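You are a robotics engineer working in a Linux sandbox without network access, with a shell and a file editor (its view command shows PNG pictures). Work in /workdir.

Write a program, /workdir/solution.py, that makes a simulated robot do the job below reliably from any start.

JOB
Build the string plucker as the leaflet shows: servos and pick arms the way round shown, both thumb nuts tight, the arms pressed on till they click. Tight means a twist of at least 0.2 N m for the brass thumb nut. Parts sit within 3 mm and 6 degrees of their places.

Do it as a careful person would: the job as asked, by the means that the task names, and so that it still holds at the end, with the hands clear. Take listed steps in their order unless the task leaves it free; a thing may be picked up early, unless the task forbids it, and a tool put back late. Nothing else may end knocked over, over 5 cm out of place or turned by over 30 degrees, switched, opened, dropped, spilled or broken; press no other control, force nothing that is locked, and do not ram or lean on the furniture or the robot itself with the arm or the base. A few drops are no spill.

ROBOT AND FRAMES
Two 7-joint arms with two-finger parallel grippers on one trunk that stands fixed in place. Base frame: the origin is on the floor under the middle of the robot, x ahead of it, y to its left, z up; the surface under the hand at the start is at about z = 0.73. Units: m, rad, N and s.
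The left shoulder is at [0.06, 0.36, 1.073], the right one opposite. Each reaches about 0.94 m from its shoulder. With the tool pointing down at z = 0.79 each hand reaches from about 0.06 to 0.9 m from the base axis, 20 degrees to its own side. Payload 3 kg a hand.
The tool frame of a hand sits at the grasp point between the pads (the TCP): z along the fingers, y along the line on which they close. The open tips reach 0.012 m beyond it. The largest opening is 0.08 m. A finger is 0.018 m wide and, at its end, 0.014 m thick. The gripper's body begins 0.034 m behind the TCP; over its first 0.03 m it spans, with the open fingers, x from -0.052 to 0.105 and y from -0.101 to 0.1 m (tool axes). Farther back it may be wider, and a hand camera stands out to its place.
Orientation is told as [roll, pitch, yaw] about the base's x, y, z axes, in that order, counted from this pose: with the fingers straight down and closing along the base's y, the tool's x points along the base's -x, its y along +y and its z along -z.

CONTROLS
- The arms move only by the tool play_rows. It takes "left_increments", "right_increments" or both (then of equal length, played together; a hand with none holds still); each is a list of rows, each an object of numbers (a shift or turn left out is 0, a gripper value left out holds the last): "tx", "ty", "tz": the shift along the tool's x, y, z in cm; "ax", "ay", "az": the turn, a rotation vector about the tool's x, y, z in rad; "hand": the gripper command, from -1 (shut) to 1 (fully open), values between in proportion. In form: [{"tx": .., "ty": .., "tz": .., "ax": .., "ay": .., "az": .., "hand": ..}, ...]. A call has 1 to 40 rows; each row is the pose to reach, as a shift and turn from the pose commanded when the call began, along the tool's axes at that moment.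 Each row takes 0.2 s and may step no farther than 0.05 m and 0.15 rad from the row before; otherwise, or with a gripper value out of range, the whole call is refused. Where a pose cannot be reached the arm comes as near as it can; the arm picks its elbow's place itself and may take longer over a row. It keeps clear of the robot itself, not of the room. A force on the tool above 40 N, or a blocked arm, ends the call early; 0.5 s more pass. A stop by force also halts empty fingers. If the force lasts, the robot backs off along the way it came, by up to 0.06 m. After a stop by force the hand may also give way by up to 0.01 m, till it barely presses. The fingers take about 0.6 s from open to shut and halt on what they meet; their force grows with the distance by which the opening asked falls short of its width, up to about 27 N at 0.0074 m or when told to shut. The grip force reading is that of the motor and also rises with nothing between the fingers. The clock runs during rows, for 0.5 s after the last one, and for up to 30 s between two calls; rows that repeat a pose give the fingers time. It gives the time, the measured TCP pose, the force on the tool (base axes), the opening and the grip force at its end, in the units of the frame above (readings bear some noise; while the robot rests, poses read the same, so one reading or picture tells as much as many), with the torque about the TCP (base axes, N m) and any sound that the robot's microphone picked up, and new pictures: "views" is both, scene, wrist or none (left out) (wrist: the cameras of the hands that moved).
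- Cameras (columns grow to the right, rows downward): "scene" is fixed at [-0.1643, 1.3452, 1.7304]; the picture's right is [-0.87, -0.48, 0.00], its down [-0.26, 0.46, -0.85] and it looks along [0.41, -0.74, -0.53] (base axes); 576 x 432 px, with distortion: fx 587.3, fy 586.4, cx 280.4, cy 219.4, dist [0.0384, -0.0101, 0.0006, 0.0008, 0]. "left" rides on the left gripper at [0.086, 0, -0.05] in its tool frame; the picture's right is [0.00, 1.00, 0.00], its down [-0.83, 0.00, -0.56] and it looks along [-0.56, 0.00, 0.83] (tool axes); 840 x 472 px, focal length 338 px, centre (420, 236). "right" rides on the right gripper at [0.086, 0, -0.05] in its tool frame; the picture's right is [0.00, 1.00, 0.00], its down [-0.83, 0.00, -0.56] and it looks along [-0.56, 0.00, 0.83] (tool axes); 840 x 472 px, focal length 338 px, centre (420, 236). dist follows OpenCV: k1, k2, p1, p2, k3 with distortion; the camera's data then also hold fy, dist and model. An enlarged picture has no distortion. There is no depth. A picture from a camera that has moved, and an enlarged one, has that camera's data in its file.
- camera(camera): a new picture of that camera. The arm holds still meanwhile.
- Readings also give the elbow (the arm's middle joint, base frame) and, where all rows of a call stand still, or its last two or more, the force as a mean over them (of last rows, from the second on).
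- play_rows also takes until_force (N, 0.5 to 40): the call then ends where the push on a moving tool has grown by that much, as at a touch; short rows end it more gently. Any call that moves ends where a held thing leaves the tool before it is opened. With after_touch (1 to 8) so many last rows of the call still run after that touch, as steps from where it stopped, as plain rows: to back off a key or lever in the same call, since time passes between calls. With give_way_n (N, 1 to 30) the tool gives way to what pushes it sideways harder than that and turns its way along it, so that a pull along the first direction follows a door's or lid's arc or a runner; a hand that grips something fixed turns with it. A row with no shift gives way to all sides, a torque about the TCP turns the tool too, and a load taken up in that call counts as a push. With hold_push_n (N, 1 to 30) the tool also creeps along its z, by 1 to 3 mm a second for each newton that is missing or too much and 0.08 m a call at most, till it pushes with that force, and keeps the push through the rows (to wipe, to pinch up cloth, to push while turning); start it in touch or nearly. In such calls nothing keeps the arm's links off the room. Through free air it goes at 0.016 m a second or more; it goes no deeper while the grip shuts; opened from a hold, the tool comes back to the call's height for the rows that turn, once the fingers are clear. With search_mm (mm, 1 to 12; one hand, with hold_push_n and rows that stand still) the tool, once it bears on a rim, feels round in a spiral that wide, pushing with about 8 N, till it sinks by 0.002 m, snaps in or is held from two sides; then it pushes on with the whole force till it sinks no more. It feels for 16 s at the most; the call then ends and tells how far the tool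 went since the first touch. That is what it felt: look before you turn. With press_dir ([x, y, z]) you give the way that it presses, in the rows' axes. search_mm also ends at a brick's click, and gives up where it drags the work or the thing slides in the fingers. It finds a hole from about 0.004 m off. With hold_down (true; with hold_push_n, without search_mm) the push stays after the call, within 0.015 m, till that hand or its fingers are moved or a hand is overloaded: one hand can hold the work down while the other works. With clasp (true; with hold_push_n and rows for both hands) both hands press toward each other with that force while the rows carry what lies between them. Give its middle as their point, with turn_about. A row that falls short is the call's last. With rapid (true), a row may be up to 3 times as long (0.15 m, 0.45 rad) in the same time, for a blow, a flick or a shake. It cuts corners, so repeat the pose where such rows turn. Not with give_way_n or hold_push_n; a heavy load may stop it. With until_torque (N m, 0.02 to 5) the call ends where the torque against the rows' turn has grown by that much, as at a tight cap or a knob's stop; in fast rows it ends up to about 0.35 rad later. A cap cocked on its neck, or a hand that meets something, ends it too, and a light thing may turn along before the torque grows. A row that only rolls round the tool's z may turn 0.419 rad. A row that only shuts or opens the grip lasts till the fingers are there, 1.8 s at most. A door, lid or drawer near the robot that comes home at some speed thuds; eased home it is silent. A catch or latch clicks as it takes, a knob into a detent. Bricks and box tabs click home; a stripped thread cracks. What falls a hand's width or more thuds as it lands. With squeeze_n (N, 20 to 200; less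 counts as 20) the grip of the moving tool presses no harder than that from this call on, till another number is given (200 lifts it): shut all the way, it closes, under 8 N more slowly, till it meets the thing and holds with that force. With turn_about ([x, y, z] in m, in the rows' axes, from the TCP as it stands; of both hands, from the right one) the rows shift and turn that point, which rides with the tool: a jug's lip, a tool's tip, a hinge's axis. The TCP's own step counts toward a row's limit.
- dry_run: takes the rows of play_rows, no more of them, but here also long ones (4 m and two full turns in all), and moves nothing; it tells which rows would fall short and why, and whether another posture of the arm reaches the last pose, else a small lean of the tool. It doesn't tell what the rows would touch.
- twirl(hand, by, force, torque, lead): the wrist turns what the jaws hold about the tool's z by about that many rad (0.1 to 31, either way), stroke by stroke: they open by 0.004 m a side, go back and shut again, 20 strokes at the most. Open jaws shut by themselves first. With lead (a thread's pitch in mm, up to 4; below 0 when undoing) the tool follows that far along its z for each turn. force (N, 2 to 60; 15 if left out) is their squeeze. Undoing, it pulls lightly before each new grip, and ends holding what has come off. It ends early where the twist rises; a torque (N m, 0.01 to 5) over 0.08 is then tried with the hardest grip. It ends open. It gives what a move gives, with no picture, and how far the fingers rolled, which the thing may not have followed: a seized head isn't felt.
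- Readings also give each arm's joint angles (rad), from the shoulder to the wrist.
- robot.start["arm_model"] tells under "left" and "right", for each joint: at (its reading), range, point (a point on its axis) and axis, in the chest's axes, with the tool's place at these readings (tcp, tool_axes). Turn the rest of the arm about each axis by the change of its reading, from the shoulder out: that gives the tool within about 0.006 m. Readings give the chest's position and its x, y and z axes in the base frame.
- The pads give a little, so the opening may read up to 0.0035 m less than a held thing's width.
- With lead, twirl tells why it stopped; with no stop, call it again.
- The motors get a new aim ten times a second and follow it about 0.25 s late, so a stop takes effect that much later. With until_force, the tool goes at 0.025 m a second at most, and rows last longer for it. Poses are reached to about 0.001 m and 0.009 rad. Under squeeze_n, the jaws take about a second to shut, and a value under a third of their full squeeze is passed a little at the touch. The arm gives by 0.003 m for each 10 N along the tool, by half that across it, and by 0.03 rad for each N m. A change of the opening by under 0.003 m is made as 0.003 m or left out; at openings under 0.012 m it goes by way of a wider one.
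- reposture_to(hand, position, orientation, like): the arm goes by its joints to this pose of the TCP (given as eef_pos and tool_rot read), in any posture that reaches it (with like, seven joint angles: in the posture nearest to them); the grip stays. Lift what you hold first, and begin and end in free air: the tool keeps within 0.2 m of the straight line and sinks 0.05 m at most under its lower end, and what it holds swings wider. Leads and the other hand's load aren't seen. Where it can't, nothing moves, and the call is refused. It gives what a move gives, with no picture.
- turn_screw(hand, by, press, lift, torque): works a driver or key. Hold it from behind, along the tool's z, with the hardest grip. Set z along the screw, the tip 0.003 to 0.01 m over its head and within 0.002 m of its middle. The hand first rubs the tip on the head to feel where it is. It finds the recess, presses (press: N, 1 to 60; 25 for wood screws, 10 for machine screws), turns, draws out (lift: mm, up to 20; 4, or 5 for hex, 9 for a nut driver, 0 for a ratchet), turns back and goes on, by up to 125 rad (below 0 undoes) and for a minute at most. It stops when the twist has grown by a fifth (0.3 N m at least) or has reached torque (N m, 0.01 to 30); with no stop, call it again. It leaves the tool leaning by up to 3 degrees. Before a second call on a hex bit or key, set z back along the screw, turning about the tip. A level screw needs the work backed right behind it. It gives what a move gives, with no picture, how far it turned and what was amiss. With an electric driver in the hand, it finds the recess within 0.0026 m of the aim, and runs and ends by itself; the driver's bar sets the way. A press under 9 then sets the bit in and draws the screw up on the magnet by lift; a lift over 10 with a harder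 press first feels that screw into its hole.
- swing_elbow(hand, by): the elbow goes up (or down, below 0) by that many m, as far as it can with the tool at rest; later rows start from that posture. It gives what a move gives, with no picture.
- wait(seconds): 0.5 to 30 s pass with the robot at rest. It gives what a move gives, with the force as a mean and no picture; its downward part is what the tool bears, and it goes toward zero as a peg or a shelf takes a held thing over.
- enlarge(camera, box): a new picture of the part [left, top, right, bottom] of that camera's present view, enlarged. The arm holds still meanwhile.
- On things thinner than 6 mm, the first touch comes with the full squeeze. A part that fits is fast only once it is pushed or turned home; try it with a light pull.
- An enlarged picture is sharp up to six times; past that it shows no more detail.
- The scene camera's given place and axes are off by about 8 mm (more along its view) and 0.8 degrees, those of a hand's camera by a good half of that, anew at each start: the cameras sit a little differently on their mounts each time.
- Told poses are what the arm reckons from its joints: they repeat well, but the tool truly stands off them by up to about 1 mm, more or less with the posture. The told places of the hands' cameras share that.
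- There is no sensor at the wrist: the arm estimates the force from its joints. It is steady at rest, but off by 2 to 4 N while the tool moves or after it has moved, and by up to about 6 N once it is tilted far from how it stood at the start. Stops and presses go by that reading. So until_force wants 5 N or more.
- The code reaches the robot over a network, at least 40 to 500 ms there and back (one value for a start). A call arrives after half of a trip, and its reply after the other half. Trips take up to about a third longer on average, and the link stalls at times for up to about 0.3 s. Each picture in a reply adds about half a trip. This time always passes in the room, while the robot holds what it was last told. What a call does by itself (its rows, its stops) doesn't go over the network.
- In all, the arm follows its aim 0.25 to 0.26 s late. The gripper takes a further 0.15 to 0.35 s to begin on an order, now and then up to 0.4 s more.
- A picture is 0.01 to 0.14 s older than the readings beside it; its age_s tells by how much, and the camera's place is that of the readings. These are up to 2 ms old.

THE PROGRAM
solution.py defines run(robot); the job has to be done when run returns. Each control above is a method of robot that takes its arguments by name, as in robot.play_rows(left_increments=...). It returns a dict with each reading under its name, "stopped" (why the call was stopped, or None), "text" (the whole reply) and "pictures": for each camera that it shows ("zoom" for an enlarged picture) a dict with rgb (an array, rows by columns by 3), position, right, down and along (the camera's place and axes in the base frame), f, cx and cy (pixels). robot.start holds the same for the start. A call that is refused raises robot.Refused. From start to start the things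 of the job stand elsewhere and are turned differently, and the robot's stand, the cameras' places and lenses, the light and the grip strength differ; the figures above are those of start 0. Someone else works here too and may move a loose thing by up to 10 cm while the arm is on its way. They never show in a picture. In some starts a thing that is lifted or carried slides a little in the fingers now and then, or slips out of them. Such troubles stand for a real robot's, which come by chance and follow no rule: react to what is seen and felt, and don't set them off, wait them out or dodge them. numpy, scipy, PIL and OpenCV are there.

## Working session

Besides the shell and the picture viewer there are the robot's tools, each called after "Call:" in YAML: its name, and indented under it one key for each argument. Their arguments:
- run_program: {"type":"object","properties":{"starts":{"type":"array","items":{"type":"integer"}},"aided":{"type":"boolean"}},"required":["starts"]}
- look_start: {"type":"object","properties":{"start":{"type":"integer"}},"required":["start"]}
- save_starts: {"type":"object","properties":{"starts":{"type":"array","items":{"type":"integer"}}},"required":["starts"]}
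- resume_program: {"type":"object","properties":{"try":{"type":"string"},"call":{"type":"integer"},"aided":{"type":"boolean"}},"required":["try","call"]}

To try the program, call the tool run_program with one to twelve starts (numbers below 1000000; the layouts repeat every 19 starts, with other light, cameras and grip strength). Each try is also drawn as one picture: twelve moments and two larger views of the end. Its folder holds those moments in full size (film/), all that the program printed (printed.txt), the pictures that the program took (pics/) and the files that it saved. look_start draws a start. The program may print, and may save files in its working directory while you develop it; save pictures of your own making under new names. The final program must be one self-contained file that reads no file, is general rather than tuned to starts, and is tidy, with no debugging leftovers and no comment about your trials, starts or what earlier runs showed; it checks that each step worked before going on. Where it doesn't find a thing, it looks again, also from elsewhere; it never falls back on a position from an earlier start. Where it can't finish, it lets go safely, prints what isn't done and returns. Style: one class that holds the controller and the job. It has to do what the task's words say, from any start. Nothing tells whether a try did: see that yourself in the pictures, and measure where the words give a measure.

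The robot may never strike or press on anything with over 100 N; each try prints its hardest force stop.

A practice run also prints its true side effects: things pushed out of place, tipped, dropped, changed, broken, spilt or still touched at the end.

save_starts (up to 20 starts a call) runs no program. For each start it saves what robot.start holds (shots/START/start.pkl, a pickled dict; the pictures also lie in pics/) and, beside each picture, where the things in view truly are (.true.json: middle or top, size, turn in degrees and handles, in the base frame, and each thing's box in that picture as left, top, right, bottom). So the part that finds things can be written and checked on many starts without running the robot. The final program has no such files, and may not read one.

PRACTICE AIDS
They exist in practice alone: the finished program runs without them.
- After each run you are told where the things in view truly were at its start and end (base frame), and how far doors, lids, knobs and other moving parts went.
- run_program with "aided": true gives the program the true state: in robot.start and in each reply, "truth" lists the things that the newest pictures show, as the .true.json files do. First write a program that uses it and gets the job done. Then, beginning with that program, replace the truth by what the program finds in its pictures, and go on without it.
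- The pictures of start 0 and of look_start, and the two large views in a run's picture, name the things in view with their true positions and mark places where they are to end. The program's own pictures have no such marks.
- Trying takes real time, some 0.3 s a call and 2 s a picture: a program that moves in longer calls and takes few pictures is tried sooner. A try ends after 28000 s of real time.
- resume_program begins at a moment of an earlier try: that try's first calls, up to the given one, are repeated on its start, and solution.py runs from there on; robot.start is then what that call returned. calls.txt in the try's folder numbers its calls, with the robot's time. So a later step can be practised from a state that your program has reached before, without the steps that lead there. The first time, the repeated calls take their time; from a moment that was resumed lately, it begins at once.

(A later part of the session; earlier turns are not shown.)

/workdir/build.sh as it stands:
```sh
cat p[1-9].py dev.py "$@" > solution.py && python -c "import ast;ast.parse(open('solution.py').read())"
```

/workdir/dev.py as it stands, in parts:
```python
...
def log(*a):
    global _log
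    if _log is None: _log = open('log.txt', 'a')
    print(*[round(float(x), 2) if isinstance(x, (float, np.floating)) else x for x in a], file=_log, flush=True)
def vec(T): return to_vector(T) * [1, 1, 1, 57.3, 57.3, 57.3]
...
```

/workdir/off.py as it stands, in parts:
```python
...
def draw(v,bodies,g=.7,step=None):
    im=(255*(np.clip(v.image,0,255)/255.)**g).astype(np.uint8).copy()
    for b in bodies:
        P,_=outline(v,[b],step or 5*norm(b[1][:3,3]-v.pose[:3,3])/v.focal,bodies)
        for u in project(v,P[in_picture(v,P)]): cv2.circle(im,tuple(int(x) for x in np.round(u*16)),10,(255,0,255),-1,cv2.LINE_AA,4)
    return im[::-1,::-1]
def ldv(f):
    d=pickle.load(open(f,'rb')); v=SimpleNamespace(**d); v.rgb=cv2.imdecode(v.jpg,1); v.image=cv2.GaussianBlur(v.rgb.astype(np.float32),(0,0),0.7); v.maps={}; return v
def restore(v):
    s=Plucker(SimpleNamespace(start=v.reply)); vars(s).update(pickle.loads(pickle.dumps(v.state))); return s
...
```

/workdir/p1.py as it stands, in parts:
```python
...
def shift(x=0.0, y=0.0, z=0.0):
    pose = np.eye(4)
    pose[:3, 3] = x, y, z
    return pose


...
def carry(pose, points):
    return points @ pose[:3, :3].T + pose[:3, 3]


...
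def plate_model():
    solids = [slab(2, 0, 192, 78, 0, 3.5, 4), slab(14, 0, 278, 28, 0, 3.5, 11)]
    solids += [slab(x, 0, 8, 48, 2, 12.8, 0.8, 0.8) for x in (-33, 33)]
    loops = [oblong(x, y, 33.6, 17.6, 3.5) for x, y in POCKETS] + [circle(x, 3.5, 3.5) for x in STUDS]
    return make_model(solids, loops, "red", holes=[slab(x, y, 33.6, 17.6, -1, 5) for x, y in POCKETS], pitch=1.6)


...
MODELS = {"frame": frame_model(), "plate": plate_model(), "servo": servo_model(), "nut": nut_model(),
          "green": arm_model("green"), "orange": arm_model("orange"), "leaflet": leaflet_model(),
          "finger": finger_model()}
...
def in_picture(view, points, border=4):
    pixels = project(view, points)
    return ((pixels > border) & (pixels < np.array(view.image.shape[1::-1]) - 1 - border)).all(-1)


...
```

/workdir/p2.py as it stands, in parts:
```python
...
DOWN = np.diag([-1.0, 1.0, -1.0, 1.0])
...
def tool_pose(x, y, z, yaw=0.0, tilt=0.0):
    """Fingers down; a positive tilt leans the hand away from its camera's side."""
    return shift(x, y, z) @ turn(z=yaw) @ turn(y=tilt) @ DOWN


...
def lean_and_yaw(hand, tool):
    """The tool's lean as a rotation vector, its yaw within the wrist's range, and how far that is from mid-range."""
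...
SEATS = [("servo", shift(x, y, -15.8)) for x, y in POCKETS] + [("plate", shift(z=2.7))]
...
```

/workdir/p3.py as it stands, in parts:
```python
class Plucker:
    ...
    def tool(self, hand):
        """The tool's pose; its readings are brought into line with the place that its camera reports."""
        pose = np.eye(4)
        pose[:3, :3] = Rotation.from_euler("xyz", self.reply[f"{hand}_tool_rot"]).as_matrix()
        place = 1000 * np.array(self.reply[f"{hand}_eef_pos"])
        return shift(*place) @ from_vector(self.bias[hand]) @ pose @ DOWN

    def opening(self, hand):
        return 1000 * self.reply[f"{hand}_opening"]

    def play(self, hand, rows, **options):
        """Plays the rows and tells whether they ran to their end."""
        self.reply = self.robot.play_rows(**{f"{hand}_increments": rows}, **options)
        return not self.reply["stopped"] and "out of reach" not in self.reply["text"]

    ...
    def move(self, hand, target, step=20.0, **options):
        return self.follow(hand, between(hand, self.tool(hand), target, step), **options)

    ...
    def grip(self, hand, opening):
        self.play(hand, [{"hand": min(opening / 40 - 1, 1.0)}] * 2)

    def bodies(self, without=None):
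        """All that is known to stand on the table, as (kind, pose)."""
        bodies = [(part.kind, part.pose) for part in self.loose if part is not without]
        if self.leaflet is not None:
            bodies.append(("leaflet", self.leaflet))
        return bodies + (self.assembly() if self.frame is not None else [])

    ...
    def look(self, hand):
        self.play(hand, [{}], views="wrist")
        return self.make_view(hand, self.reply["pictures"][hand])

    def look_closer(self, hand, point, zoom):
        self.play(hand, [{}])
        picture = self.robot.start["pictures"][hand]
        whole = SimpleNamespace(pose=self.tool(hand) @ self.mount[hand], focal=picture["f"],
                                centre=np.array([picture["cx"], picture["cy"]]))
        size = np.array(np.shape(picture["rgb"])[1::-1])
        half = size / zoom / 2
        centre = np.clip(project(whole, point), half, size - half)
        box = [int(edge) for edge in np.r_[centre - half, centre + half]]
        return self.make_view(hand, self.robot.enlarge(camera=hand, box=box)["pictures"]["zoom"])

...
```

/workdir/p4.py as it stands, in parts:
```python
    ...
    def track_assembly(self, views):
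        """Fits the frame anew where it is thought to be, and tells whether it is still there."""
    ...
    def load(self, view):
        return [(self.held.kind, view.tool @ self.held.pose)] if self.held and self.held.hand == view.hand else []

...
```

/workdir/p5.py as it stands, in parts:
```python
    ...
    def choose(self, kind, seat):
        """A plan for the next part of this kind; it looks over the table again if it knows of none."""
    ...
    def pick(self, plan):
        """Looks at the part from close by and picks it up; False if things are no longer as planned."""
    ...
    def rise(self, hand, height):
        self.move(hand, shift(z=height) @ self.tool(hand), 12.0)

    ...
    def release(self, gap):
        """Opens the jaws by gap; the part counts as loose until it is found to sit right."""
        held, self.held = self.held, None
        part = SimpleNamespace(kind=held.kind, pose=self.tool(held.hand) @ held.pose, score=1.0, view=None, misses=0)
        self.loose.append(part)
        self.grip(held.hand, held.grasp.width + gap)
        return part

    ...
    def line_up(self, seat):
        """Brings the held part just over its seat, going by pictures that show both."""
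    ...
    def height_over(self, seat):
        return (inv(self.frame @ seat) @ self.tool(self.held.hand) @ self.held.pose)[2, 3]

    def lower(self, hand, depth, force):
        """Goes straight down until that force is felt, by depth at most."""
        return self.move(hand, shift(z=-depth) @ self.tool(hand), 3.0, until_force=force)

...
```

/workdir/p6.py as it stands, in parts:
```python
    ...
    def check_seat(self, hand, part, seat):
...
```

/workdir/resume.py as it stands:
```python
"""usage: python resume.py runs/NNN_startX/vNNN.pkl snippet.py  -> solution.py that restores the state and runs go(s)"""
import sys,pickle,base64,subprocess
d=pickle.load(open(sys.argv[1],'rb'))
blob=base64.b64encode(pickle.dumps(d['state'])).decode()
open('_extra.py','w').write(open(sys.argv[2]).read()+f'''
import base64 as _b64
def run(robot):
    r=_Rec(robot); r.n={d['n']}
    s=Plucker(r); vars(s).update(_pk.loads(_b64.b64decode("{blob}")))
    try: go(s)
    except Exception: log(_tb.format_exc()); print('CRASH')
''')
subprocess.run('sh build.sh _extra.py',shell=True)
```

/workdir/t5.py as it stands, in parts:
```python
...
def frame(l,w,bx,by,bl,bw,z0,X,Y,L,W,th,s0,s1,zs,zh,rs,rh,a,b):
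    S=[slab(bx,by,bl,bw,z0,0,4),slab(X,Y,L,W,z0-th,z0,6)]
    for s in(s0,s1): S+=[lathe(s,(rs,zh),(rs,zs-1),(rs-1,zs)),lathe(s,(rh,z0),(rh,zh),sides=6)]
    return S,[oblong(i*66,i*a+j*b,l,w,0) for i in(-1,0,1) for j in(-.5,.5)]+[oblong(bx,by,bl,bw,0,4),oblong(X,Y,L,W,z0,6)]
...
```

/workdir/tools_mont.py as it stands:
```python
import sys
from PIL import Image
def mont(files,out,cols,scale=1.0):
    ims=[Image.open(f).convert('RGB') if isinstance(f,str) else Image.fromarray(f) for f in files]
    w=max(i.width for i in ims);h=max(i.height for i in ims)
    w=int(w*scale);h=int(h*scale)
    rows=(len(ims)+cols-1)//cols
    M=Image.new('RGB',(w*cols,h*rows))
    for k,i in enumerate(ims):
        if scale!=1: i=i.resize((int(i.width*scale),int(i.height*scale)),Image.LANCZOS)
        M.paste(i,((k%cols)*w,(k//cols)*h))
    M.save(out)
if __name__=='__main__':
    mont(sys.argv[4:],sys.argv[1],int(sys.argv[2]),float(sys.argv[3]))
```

```bash
cd /workdir && export OPENBLAS_NUM_THREADS=1 && cut -c1-500 runs/011_start0/log.txt; ls runs/011_start0/*.pkl
cat > sv.py <<'E'
"""python sv.py RUN n1 n2 ... [-k kinds] [-raw] -> v/a.png"""
from off import *
args=sys.argv[1:]; run=glob.glob('runs/'+args[0])[0]; kinds=None; raw='-raw' in args; scale=1.0
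if '-k' in args: kinds=args[args.index('-k')+1].split(',')
if '-s' in args: scale=float(args[args.index('-s')+1])
ims=[]
for a in args[1:]:
    if not a.isdigit(): break
    v=ldv(f'{run}/v{int(a):03d}.pkl'); s=restore(v)
    im=np.ascontiguousarray(draw(v,[] if raw else [b for b in s.bodies()+s.load(v) if (kinds is None and b[0]!='leaflet' or kinds and b[0] in kinds) and in_picture(v,carry(b[1],MODELS[b[0]].cloud)).any()]))
    cv2.putText(im,a,(5,25),0,.8,(255,255,0),2); ims.append(im)
mont(ims,'v/a.png',1 if len(ims)==1 else 2 if scale>.7 else 3,scale)
E
```

```text
#145 t=284 6 p(773,123,-89)0.71 left cost 5.15 w 74 tilt 0.2 False cpu 1.26
  #153 pick True p(773,124,-89)0.88 z 730.69 [ 0.05  0.   -0.13 -0.18 -0.05  0.05]
  #155 load [0.84, 0.84, 0.84] [-0.45  0.07 -0.19 -0.11 -0.08 -0.06] op 73.4
  #155 frame [0.85, 0.85] [-0.55 -0.14  0.67 -0.29 -0.02  0.16]
  #157 load [0.82, 0.82, 0.82] [-0.45  0.08 -0.2  -0.1  -0.1  -0.06] op 73.4
  #157 frame [0.93, 0.93] [-0.1  -0.1  -0.24  0.18  0.01 -0.03]
  #162 lined [ 0.78  0.3  20.77 -0.26 -0.08 -0.31]
   #163 play_rows stopped in row 9 (left hand): the force on the tool changed by as much as was asked; the commanded pose now li {}
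  plate at 7.17
  #167 frame [0.79, 0.79] [-0.52  0.    0.03  0.04 -0.1   0.02]
  check 0.83 [-0.18  0.06  0.42  0.15  0.09 -0.1 ]
#167 t=324 7 n(506,82,0)0.95 left cost 1.1 w 26 tilt 0 False cpu 5.49
  #174 pick True n(506,81,0)0.97 z 729.95 [-0.11  0.   -0.6  -0.06 -0.07  0.24]
  #176 load [0.94, 0.94, 0.94] [-0.25  0.01 -0.7  -0.1  -0.77  0.24] op 25.2
  #176 frame [0.92, 0.92] [ 0.62 -0.   -0.11  0.02 -0.08  0.06]
   #179 enlarge None {'1.80 times; it has an f, cx and cy of its own': ''}
  #179 load [0.94, 0.94, 0.95] [-0.31 -0.01 -0.64 -0.2  -1.    0.24] op 25.2
  #179 frame [0.91, 0.91] [ 0.07  0.13 -0.24 -0.08 -0.03  0.01]
  #184 lined [-0.28 -0.05 16.54  0.15  0.15 -0.22]
   #185 play_rows stopped in row 6 (left hand): the force on the tool changed by as much as was asked; the commanded pose now li {}
  nut at 6.54
   #187 twirl None {'fingers rolled': 6.004, 'strokes': 4}
  twirl 6.69 [628.02 230.27 784.91  -0.15   1.15 -66.13] 387.1 time_s: 387.1
left_eef_pos: [0.6293, 0.2304, 0.7849]
left_tool_rot: [-0.012, 0.014, -1.154]
left_wrist_force: [-2.0, 0.3, 1.2]
left_mean force: [-1.95, 0.32, 1.25]
left_wrist_torque: [-0.05, -0.34, -0.03]
left_opening: 0.0394
left_gripper_force: 0.1
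left_joint angles: [-0.016, 0.602, 0.227, 2.051, -0.264, 0.534, -0.75]
left_elbow: [0.3051, 0.3451, 1.288]
right_eef_pos: [0.3829, -0.4315, 1.0199]
ri [-2.0, 0.3, 1.2] 39.4
   #189 twirl None {'fingers rolled': 18.675, 'strokes': 7}
  twirl 5.6 [626.34 230.03 783.8    0.69  -0.47 123.45] 452.2 time_s: 452.2
left_eef_pos: [0.6279, 0.2303, 0.7838]
left_tool_rot: [0.0, -0.012, 2.154]
left_wrist_force: [-0.1, -0.1, 0.4]
left_mean force: [-0.17, -0.2, 0.43]
left_wrist_torque: [-0.06, -0.07, -0.04]
left_opening: 0.0394
left_gripper_force: 0.0
left_joint angles: [-0.524, 0.784, 0.742, 2.009, -0.852, 0.702, -3.355]
left_elbow: [0.3179, 0.4452, 1.2538]
right_eef_pos: [0.3829, -0.4315, 1.0199]
ri [-0.1, -0.1, 0.4] 39.4
   #191 twirl None {'fingers rolled': 15.708, 'strokes': 6}
  twirl 5.68 [624.48 229.63 783.88   0.68  -0.75 122.51] 514.5 time_s: 514.5
left_eef_pos: [0.6259, 0.2301, 0.7836]
left_tool_rot: [-0.004, -0.012, 2.138]
left_wrist_force: [-0.2, 0.7, 0.1]
left_mean force: [-0.16, 0.66, 0.17]
left_wrist_torque: [-0.04, -0.05, 0.03]
left_opening: 0.04
left_gripper_force: 0.0
left_joint angles: [-0.525, 0.78, 0.742, 2.018, -0.86, 0.695, -3.363]
left_elbow: [0.3179, 0.4451, 1.2549]
right_eef_pos: [0.3829, -0.4315, 1.0199]
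right [-0.2, 0.7, 0.1] 40.0
runs/011_start0/v147.pkl
runs/011_start0/v155.pkl
runs/011_start0/v157.pkl
runs/011_start0/v164.pkl
runs/011_start0/v167.pkl
runs/011_start0/v169.pkl
runs/011_start0/v176.pkl
runs/011_start0/v179.pkl
runs/011_start0/v186.pkl
runs/011_start0/v188.pkl
runs/011_start0/v190.pkl
runs/011_start0/v192.pkl
```

```bash
cd /workdir && export OPENBLAS_NUM_THREADS=1 && python sv.py '011*' 157 167 179 186 188 192
```

```text
(no output)
```

View /workdir/v/a.png

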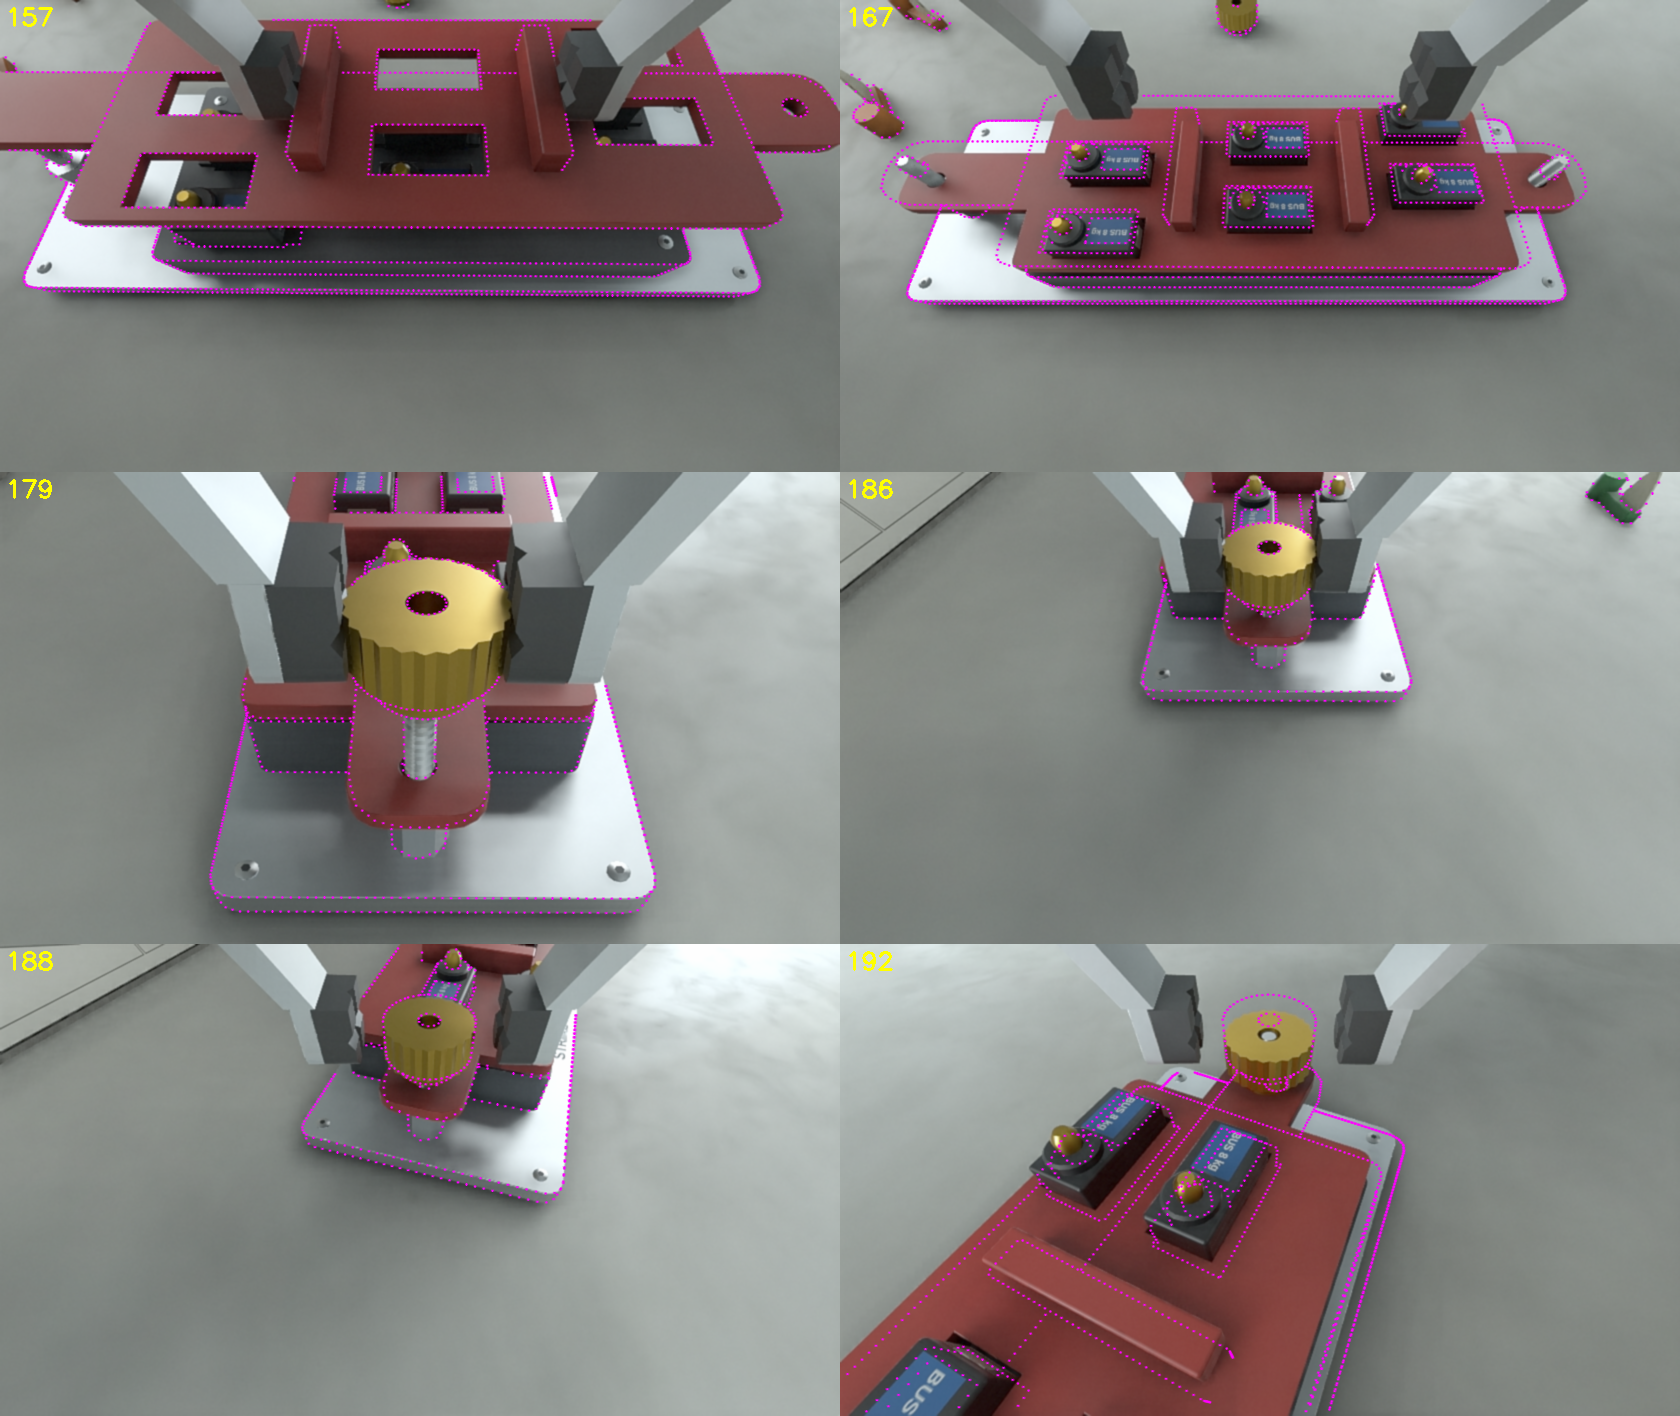

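```bash
cd /workdir && export OPENBLAS_NUM_THREADS=1 && sed -i 's/slab(14, 0, 278, 28, 0, 3.5, 11)/slab(14, 0, 278, 28, 0.1, 3.4, 11)/' p1.py && cat >> dev.py <<'E'
def short(s):
    return ' | '.join(l for l in s.reply['text'].split('\n') if not any(k in l for k in ('eef_pos','tool_rot','joint angles','elbow','chest','mean force')) and not l.startswith('right_' if getattr(s,'_h','left')=='left' else 'left_'))
E
cat > s1.py <<'E'
def go(s):
    hand='left'; seat=SEATS[7][1]
    s.move(hand, shift(z=-5)@s.tool(hand))
    for k in range(3):
        s.reply = s.robot.twirl(hand=hand, by=10, force=15, torque=0.3, lead=1)
        log('  twirl', s.height_over(seat), vec(s.tool(hand) @ DOWN), short(s), list(s.reply))
        s.look(hand)
    s.held=None; s.built=SEATS[:8]
    s.rise(hand,40)
    j=s.reply['left_joint angles'][6]; log(j)
    s.play(hand,[{'az':(j+.785)*k/10} for k in range(1,11)]); log(s.reply['left_joint angles'])
    v=s.look(hand); log(s.track_assembly([v]))
    for kind,seat in SEATS[9:11]:
        plan=s.choose(kind,seat)
        while not s.pick(plan): plan=s.choose(kind,seat)
        s.line_up(plan.seat); s._h=hand=plan.hand
        s.lower(hand, s.height_over(seat) + 3, 6)
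        log('  arm at', s.height_over(seat),short(s))
        s.look(hand)
        for k in range(8):
            s.play(hand,[{'tz':.06},{'tz':.12},{'tz':.12}])
            log('  press', s.height_over(seat),short(s))
        s.look(hand)
        s.play(hand,[{'tz':-.4}])
        s.check_seat(hand,s.release(3),seat)
E
python resume.py runs/011_start0/v192.pkl s1.py
```

```text
(no output)
```

Call:
resume_program:
  try: "011_start0"
  call: 192

```text
start 0: the program ran to its end; ended at 570 s after 19 calls; force stops 0; side effects: pl arm5 is still touched; picture: runs/012_start0/film.png
truly, at the start (base frame, m): plucker frame middle [0.645, 0.105, 0.753], turned -83.0 degrees; clamp plate middle [0.775, 0.11, 0.737], turned -90.0 degrees; mini servo middle [0.516, 0.178, 0.749], turned -1.0 degrees; mini servo middle [0.511, 0.398, 0.749], turned 42.0 degrees; mini servo middle [0.439, 0.143, 0.749], turned 69.0 degrees; mini servo middle [0.782, 0.307, 0.749], turned -139.0 degrees; mini servo middle [0.6, 0.351, 0.749], turned 83.0 degrees; mini servo middle [0.678, 0.441, 0.749], turned 127.0 degrees; pick arm middle [0.529, -0.128, 0.743], turned 66.0 degrees; pick arm middle [0.704, -0.117, 0.743], turned 108.0 degrees; pick arm middle [0.61, -0.109, 0.743], turned -137.0 degrees; pick arm middle [0.795, -0.077, 0.743], turned 65.0 degrees; pick arm middle [0.44, 0.074, 0.743], turned 98.0 degrees; pick arm middle [0.781, -0.21, 0.743], turned -73.0 degrees; brass thumb nut middle [0.507, 0.082, 0.737], turned 149.0 degrees; brass thumb nut middle [0.67, -0.273, 0.737], turned -21.0 degrees
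truly, at the end (base frame, m): plucker frame middle [0.654, 0.101, 0.753], turned -85.0 degrees; clamp plate middle [0.658, 0.102, 0.765], turned -85.0 degrees; mini servo middle [0.624, 0.178, 0.758], turned -85.0 degrees; mini servo middle [0.656, 0.181, 0.758], turned -85.0 degrees; mini servo middle [0.641, 0.114, 0.758], turned -85.0 degrees; mini servo middle [0.657, 0.049, 0.758], turned -85.0 degrees; mini servo middle [0.672, 0.117, 0.758], turned -85.0 degrees; pick arm middle [0.529, -0.128, 0.743], turned 66.0 degrees; pick arm middle [0.44, 0.074, 0.743], turned 98.0 degrees; pick arm middle [0.642, 0.165, 0.82], turned -81.0 degrees; brass thumb nut middle [0.646, 0.227, 0.769], turned -69.0 degrees; brass thumb nut middle [0.67, -0.273, 0.737], turned -21.0 degrees; plucker leaflet middle [0.926, 0.11, 0.863], turned -90.0 degrees; purple plug middle [0.583, 0.56, 0.735], turned 90.0 degrees; orange plug middle [0.575, 0.616, 0.735], turned 90.0 degrees; green plug middle [0.567, 0.672, 0.735], turned 90.0 degrees
CRASH
```

```bash
cd /workdir && cut -c1-900 runs/012_start0/log.txt; ls runs/012_start0/*.pkl
```

```text
   #194 twirl the grip shut on nothing {'fingers rolled': 0.0, 'strokes': 0}
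  twirl 1.58 [ 621.83  227.56  779.81   -0.39    0.98 -160.87] time_s: 534.4 | left_wrist_force: [-0.6, 0.2, 0.1] | left_wrist_torque: [0.05, -0.04, -0.03] | left_opening: 0.0 | left_gripper_force: 9.4 | fingers rolled: 0.0 | strokes: 0 | stopped: the grip shut on nothing ['stopped', 'text', 'time_s', 'left_eef_pos', 'left_tool_rot', 'left_wrist_force', 'left_mean force', 'left_wrist_torque', 'left_opening', 'left_gripper_force', 'left_joint angles', 'left_elbow', 'right_eef_pos', 'right_tool_rot', 'right_wrist_force', 'right_mean force', 'right_wrist_torque', 'right_opening', 'right_gripper_force', 'right_joint angles', 'right_elbow', 'chest position', 'chest axes', 'fingers rolled', 'strokes', 'pictures']
   #196 twirl the jaws are shut, and hold nothing {'fingers rolled': 0.0, 'strokes': 0}
  twirl 1.3 [ 621.32  227.33  779.53   -0.3     1.1  -160.77] time_s: 537.7 | left_wrist_force: [-0.5, 0.2, 0.0] | left_wrist_torque: [0.05, -0.03, -0.03] | left_opening: 0.0 | left_gripper_force: 8.8 | fingers rolled: 0.0 | strokes: 0 | stopped: the jaws are shut, and hold nothing ['stopped', 'text', 'time_s', 'left_eef_pos', 'left_tool_rot', 'left_wrist_force', 'left_mean force', 'left_wrist_torque', 'left_opening', 'left_gripper_force', 'left_joint angles', 'left_elbow', 'right_eef_pos', 'right_tool_rot', 'right_wrist_force', 'right_mean force', 'right_wrist_torque', 'right_opening', 'right_gripper_force', 'right_joint angles', 'right_elbow', 'chest position', 'chest axes', 'fingers rolled', 'strokes', 'pictures']
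   #198 twirl the jaws are shut, and hold nothing {'fingers rolled': 0.0, 'strokes': 0}
  twirl 1.3 [ 621.32  227.33  779.53   -0.3     1.1  -160.77] time_s: 541.1 | left_wrist_force: [-0.5, 0.2, 0.1] | left_wrist_torque: [0.05, -0.04, -0.03] | left_opening: 0.0 | left_gripper_force: 8.8 | fingers rolled: 0.0 | strokes: 0 | stopped: the jaws are shut, and hold nothing ['stopped', 'text', 'time_s', 'left_eef_pos', 'left_tool_rot', 'left_wrist_force', 'left_mean force', 'left_wrist_torque', 'left_opening', 'left_gripper_force', 'left_joint angles', 'left_elbow', 'right_eef_pos', 'right_tool_rot', 'right_wrist_force', 'right_mean force', 'right_wrist_torque', 'right_opening', 'right_gripper_force', 'right_joint angles', 'right_elbow', 'chest position', 'chest axes', 'fingers rolled', 'strokes', 'pictures']
-2.2
[-0.11, 0.52, 0.33, 2.096, -0.312, 0.576, -0.944]
  #202 frame [0.24, 0.23] [-0.  0.  0. -0. -0.  0.]
False
#202 t=547 8 g(776,-198,-74)0.79 right cost 4.33 w 14 tilt -0.2 False cpu 1.97
  #209 pick True g(778,-198,-73)0.93 z 730.51 [-0.25  0.   -0.39 -0.21  0.03  0.35]
  #211 load [1.0, 1.0, 1.0] [-0.86  0.1  -0.39  0.09 -0.92  0.01] op 13.1
  #211 frame [0.3, 0.34] [-0.  0.  0. -0. -0.  0.]
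!! #211 line_up the frame has moved [0.3, 0.34]
Traceback (most recent call last):
  File "solution.py", line 1207, in run
    try: go(s)
         ~~^^^
  File "solution.py", line 1192, in go
    s.line_up(plan.seat); s._h=hand=plan.hand
    ~~~~~~~~~^^^^^^^^^^^
  File "solution.py", line 1161, in g
    try: r = f(s, *a, **k)
             ~^^^^^^^^^^^^
  File "solution.py", line 1019, in line_up
    raise RuntimeError("the frame has moved")
RuntimeError: the frame has moved

runs/012_start0/v195.pkl
runs/012_start0/v197.pkl
runs/012_start0/v199.pkl
runs/012_start0/v202.pkl
runs/012_start0/v205.pkl
runs/012_start0/v211.pkl
```

```bash
cd /workdir && export OPENBLAS_NUM_THREADS=1 && sed -n 188,200p runs/012_start0/calls.txt; python sv.py '012*' 195 202 205 211; ls runs/012_start0/film
```

```text
188 388.1 s play_rows
189 452.2 s twirl
190 453.1 s play_rows
191 514.5 s twirl
192 515.4 s play_rows
193 516.5 s play_rows
194 534.4 s twirl
195 535.3 s play_rows
196 537.7 s twirl
197 538.7 s play_rows
198 541.1 s twirl
199 542.0 s play_rows
200 543.9 s play_rows
00_283s.png
01_299s.png
02_315s.png
03_315s.png
04_333s.png
05_352s.png
06_387s.png
07_452s.png
08_515s.png
09_515s.png
10_542s.png
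11_570s.png
```

View /workdir/v/a.png

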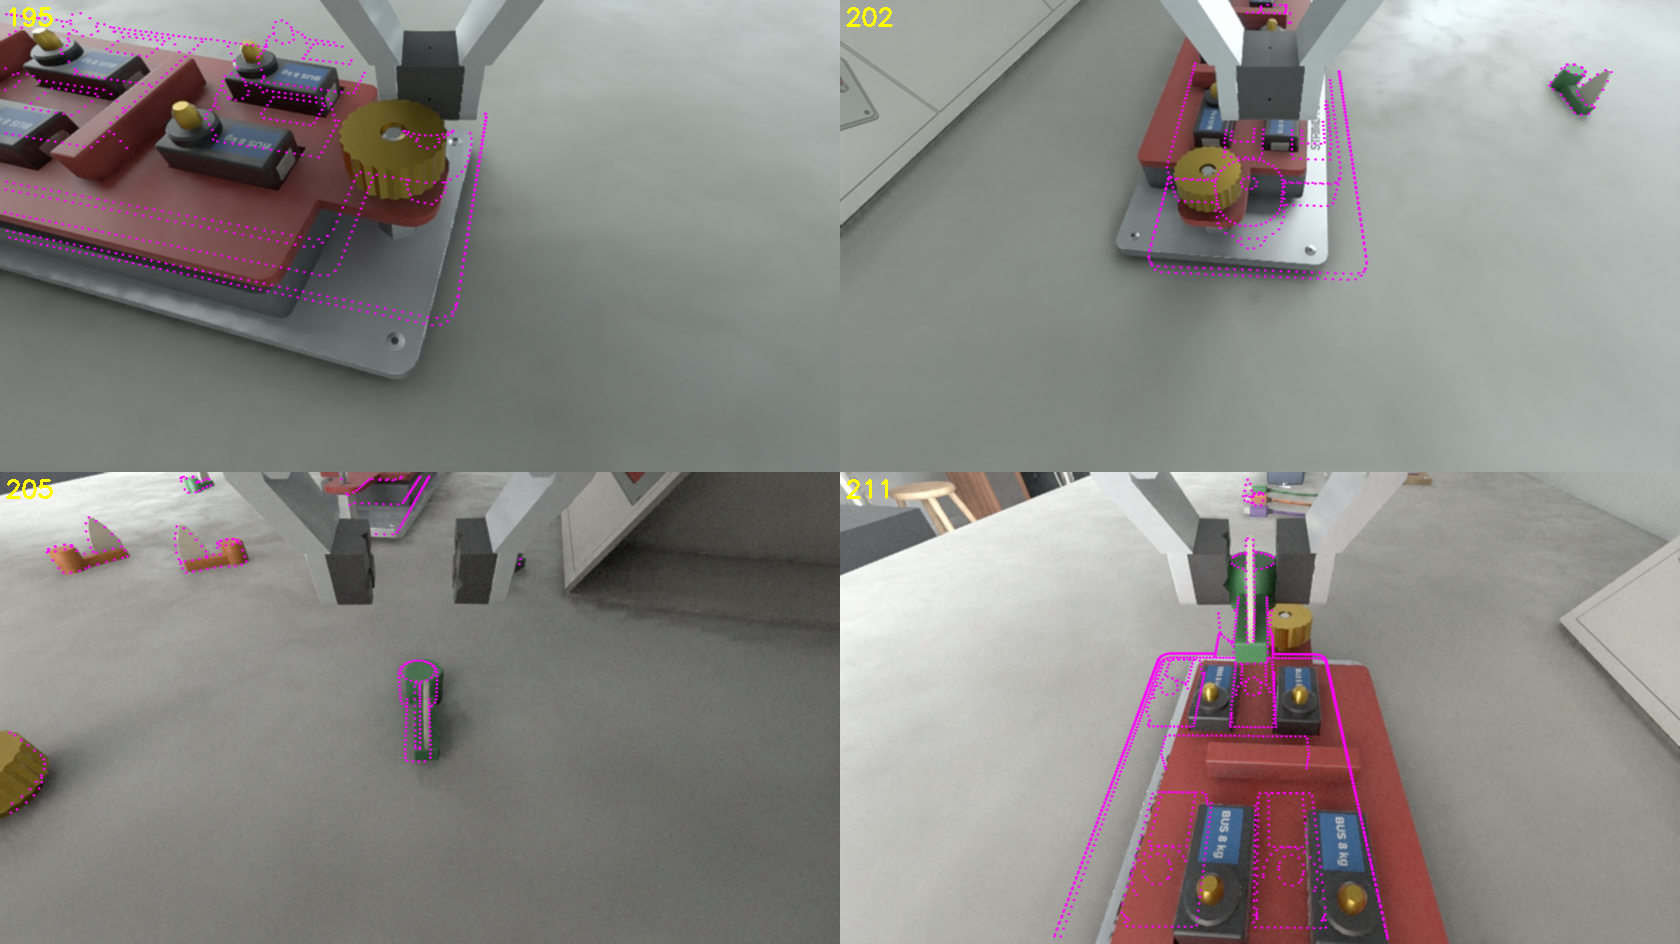

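```bash
cd /workdir && export OPENBLAS_NUM_THREADS=1 && sed -i 's/shift(z=-5)@s.tool/shift(z=-1.3)@s.tool/; s/, list(s.reply))/)/' s1.py && python resume.py runs/011_start0/v192.pkl s1.py
```

```text
(no output)
```

Call:
resume_program:
  try: "011_start0"
  call: 192

```text
start 0: the program ran to its end; ended at 689 s after 23 calls; force stops 0; side effects: pl arm5 is still touched; picture: runs/013_start0/film.png
truly, at the start (base frame, m): plucker frame middle [0.645, 0.105, 0.753], turned -83.0 degrees; clamp plate middle [0.775, 0.11, 0.737], turned -90.0 degrees; mini servo middle [0.516, 0.178, 0.749], turned -1.0 degrees; mini servo middle [0.511, 0.398, 0.749], turned 42.0 degrees; mini servo middle [0.439, 0.143, 0.749], turned 69.0 degrees; mini servo middle [0.782, 0.307, 0.749], turned -139.0 degrees; mini servo middle [0.6, 0.351, 0.749], turned 83.0 degrees; mini servo middle [0.678, 0.441, 0.749], turned 127.0 degrees; pick arm middle [0.529, -0.128, 0.743], turned 66.0 degrees; pick arm middle [0.704, -0.117, 0.743], turned 108.0 degrees; pick arm middle [0.61, -0.109, 0.743], turned -137.0 degrees; pick arm middle [0.795, -0.077, 0.743], turned 65.0 degrees; pick arm middle [0.44, 0.074, 0.743], turned 98.0 degrees; pick arm middle [0.781, -0.21, 0.743], turned -73.0 degrees; brass thumb nut middle [0.507, 0.082, 0.737], turned 149.0 degrees; brass thumb nut middle [0.67, -0.273, 0.737], turned -21.0 degrees
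truly, at the end (base frame, m): plucker frame middle [0.644, 0.106, 0.753], turned -81.0 degrees; clamp plate middle [0.646, 0.107, 0.765], turned -81.0 degrees; mini servo middle [0.608, 0.181, 0.758], turned -81.0 degrees; mini servo middle [0.639, 0.187, 0.758], turned -82.0 degrees; mini servo middle [0.629, 0.118, 0.758], turned -81.0 degrees; mini servo middle [0.649, 0.054, 0.758], turned -81.0 degrees; mini servo middle [0.681, 0.059, 0.758], turned -81.0 degrees; mini servo middle [0.66, 0.123, 0.758], turned -81.0 degrees; pick arm middle [0.529, -0.128, 0.743], turned 66.0 degrees; pick arm middle [0.44, 0.074, 0.743], turned 98.0 degrees; pick arm middle [0.643, 0.165, 0.796], turned -81.0 degrees; brass thumb nut middle [0.627, 0.231, 0.769], turned -75.0 degrees; brass thumb nut middle [0.67, -0.273, 0.737], turned -21.0 degrees; plucker leaflet middle [0.926, 0.11, 0.863], turned -90.0 degrees; purple plug middle [0.583, 0.56, 0.735], turned 90.0 degrees; orange plug middle [0.575, 0.616, 0.735], turned 90.0 degrees
CRASH
```

```bash
cd /workdir && cut -c1-600 runs/013_start0/log.txt; ls runs/013_start0/*.pkl
```

```text
   #194 twirl the twist at the wrist rose to the torque asked for {'fingers rolled': 4.747, 'strokes': 4}
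  twirl 6.2 [ 627.13  230.76  784.41   -0.08    0.85 -154.33] time_s: 561.1 | left_wrist_force: [-0.1, 0.1, 0.0] | left_wrist_torque: [-0.01, -0.07, -0.05] | left_opening: 0.0596 | left_gripper_force: 0.1 | fingers rolled: 4.747 | strokes: 4 | stopped: the twist at the wrist rose to the torque asked for
   #196 twirl None {'fingers rolled': 10.001, 'strokes': 4}
  twirl 7.71 [625.24 231.15 785.92  -0.29  -1.38 172.24] time_s: 610.2 | left_wrist_force: [-2.4, 0.4, 1.3] | left_wrist_torque: [-0.06, -0.28, -0.04] | left_opening: 0.0388 | left_gripper_force: 0.1 | fingers rolled: 10.001 | strokes: 4
   #198 twirl None {'fingers rolled': 10.001, 'strokes': 4}
  twirl 8.66 [626.13 230.3  786.87  -0.27  -0.94 138.99] time_s: 654.0 | left_wrist_force: [-1.1, 1.3, 0.2] | left_wrist_torque: [-0.16, -0.12, -0.03] | left_opening: 0.0389 | left_gripper_force: 0.0 | fingers rolled: 10.001 | strokes: 4
-3.14
[-0.141, 0.518, 0.358, 2.086, -0.34, 0.59, -1.037]
  #202 frame [0.88, 0.87] [-0.63 -0.1   0.13  0.38  0.02  1.03]
True
#202 t=660 8 g(776,-198,-74)0.79 right cost 4.29 w 14 tilt -0.2 False cpu 2.2
  #211 pick True g(778,-198,-73)0.91 z 730.48 [-0.13  0.   -0.07 -0.1   0.37  0.  ]
  #213 load [0.94, 0.94, 0.85] [-0.74  0.2  -0.44  0.47 -0.47  0.28] op 13.1
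  #213 frame [0.78, 0.83] [-0.76  2.86  0.75 -0.09  0.04  0.  ]
Traceback (most recent call last):
  File "solution.py", line 1207, in run
    try: go(s)
         ~~^^^
  File "solution.py", line 1192, in go
    s.line_up(plan.seat); s._h=hand=plan.hand
    ~~~~~~~~~^^^^^^^^^^^
  File "solution.py", line 1161, in g
    try: r = f(s, *a, **k)
             ~^^^^^^^^^^^^
  File "solution.py", line 1024, in line_up
    view = self.look_closer(hand, carry(self.frame @ seat, ENTRY[kind] * UP), 1.8)
  File "solution.py", line 643, in look_closer
    picture = self.robot.start["pictures"][hand]
              ~~~~~~~~~~~~~~~~~~~~~~~~~~~~^^^^^^
KeyError: 'right'

runs/013_start0/v195.pkl
runs/013_start0/v197.pkl
runs/013_start0/v199.pkl
runs/013_start0/v202.pkl
runs/013_start0/v205.pkl
runs/013_start0/v213.pkl
```

```bash
cd /workdir && export OPENBLAS_NUM_THREADS=1 && python - <<'E'
s=open('p3.py').read()
s=s.replace('''        self.play(hand, [{}])
        picture = self.robot.start["pictures"][hand]
        whole = SimpleNamespace(pose=self.tool(hand) @ self.mount[hand], focal=picture["f"],
                                centre=np.array([picture["cx"], picture["cy"]]))
        size = np.array(np.shape(picture["rgb"])[1::-1])
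        half = size / zoom / 2
''','''        """An enlarged view of the point, from where the camera that took the given view is now."""
        hand = view.hand
        self.play(hand, [{}])
        whole = SimpleNamespace(**{**vars(view), "pose": self.tool(hand) @ self.mount[hand]})
        size = np.array(view.image.shape[1::-1])
        half = size / zoom / 2
''').replace("def look_closer(self, hand, point, zoom)","def look_closer(self, view, point, zoom)")
open('p3.py','w').write(s)
s=open('p5.py').read()
s=s.replace("self.look_closer(hand,","self.look_closer(view,")
open('p5.py','w').write(s)
E
cat > s1.py <<'E'
def tr(s):
    return [(t['name'][:3],t['centre'],t['yaw']) for t in (s.reply['truth']['things'] if isinstance(s.reply['truth'],dict) else s.reply['truth']) if t['name'] in('brass thumb nut','plucker frame') and t['centre'][2]>.745]
def go(s):
    hand='left'; seat=SEATS[7][1]
    def st(tag): log(tag, s.reply['time_s'], vec(inv(s.frame@seat)@s.tool(hand)@DOWN)[:3], s.tool(hand)[:2,2]*57.3, s.reply['left_joint angles'][6], s.reply['left_wrist_force'], s.reply['left_wrist_torque'][2], s.opening(hand))
    st('start')
    ax=s.tool(hand); ax[2,3]=s.frame[2,3]+16+12
    for k in range(17):
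        by=s.reply['left_joint angles'][6]+.785+1.6
        n=int(by/.3)+1
        ok=s.play(hand,[{'az':by*i/n,'tz':.1*by*i/n/6.28} for i in range(1,n+1)],until_torque=.15)
        st('turned')
        if not ok:
            s.play(hand,[{}]*3,views='wrist'); st('rest'); log(tr(s))
            for i in range(8):
                s.play(hand,[{'az':.03},{'az':.06},{'az':.06}],views='wrist'); st('step'); log(tr(s))
        s.grip(hand,33)
        d=(ax[:3,3]-s.tool(hand)[:3,3])@s.tool(hand)[:3,:3]/10
        by=s.reply['left_joint angles'][6]+.785-1.6
        n=int(-by/.4)+1
        s.play(hand,[{'az':by*i/n} for i in range(1,n+1)],views='wrist'); st('back'); log(tr(s))
        t=s.tool(hand); s.move(hand,tool_pose(*ax[:3,3],lean_and_yaw(hand,t)[1]))
        s.grip(hand,0); st('shut')
        if not ok: break
    s.look(hand)
E
python resume.py runs/011_start0/v186.pkl s1.py
```

```text
(no output)
```

Call:
resume_program:
  try: "011_start0"
  call: 186
  aided: true

```text
start 0: the program ran to its end; ended at 519 s after 85 calls; force stops 0; side effects: pl nut0 is still touched; picture: runs/014_start0/film.png
truly, at the start (base frame, m): plucker frame middle [0.645, 0.105, 0.753], turned -83.0 degrees; clamp plate middle [0.775, 0.11, 0.737], turned -90.0 degrees; mini servo middle [0.516, 0.178, 0.749], turned -1.0 degrees; mini servo middle [0.511, 0.398, 0.749], turned 42.0 degrees; mini servo middle [0.439, 0.143, 0.749], turned 69.0 degrees; mini servo middle [0.782, 0.307, 0.749], turned -139.0 degrees; mini servo middle [0.6, 0.351, 0.749], turned 83.0 degrees; mini servo middle [0.678, 0.441, 0.749], turned 127.0 degrees; pick arm middle [0.529, -0.128, 0.743], turned 66.0 degrees; pick arm middle [0.704, -0.117, 0.743], turned 108.0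 degrees; pick arm middle [0.61, -0.109, 0.743], turned -137.0 degrees; pick arm middle [0.795, -0.077, 0.743], turned 65.0 degrees; pick arm middle [0.44, 0.074, 0.743], turned 98.0 degrees; pick arm middle [0.781, -0.21, 0.743], turned -73.0 degrees; brass thumb nut middle [0.507, 0.082, 0.737], turned 149.0 degrees; brass thumb nut middle [0.67, -0.273, 0.737], turned -21.0 degrees
truly, at the end (base frame, m): plucker frame middle [0.644, 0.105, 0.753], turned -82.0 degrees; clamp plate middle [0.646, 0.106, 0.765], turned -83.0 degrees; mini servo middle [0.61, 0.182, 0.758], turned -83.0 degrees; mini servo middle [0.642, 0.186, 0.758], turned -83.0 degrees; mini servo middle [0.63, 0.118, 0.758], turned -82.0 degrees; mini servo middle [0.648, 0.053, 0.758], turned -83.0 degrees; mini servo middle [0.68, 0.057, 0.758], turned -83.0 degrees; mini servo middle [0.661, 0.121, 0.758], turned -83.0 degrees; pick arm middle [0.529, -0.128, 0.743], turned 66.0 degrees; pick arm middle [0.704, -0.117, 0.743], turned 108.0 degrees; pick arm middle [0.61, -0.109, 0.743], turned -137.0 degrees; pick arm middle [0.44, 0.074, 0.743], turned 98.0 degrees; pick arm middle [0.781, -0.21, 0.743], turned -73.0 degrees; brass thumb nut middle [0.63, 0.23, 0.769], turned -76.0 degrees; brass thumb nut middle [0.67, -0.273, 0.737], turned -21.0 degrees; plucker leaflet middle [0.926, 0.11, 0.863], turned -90.0 degrees
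```

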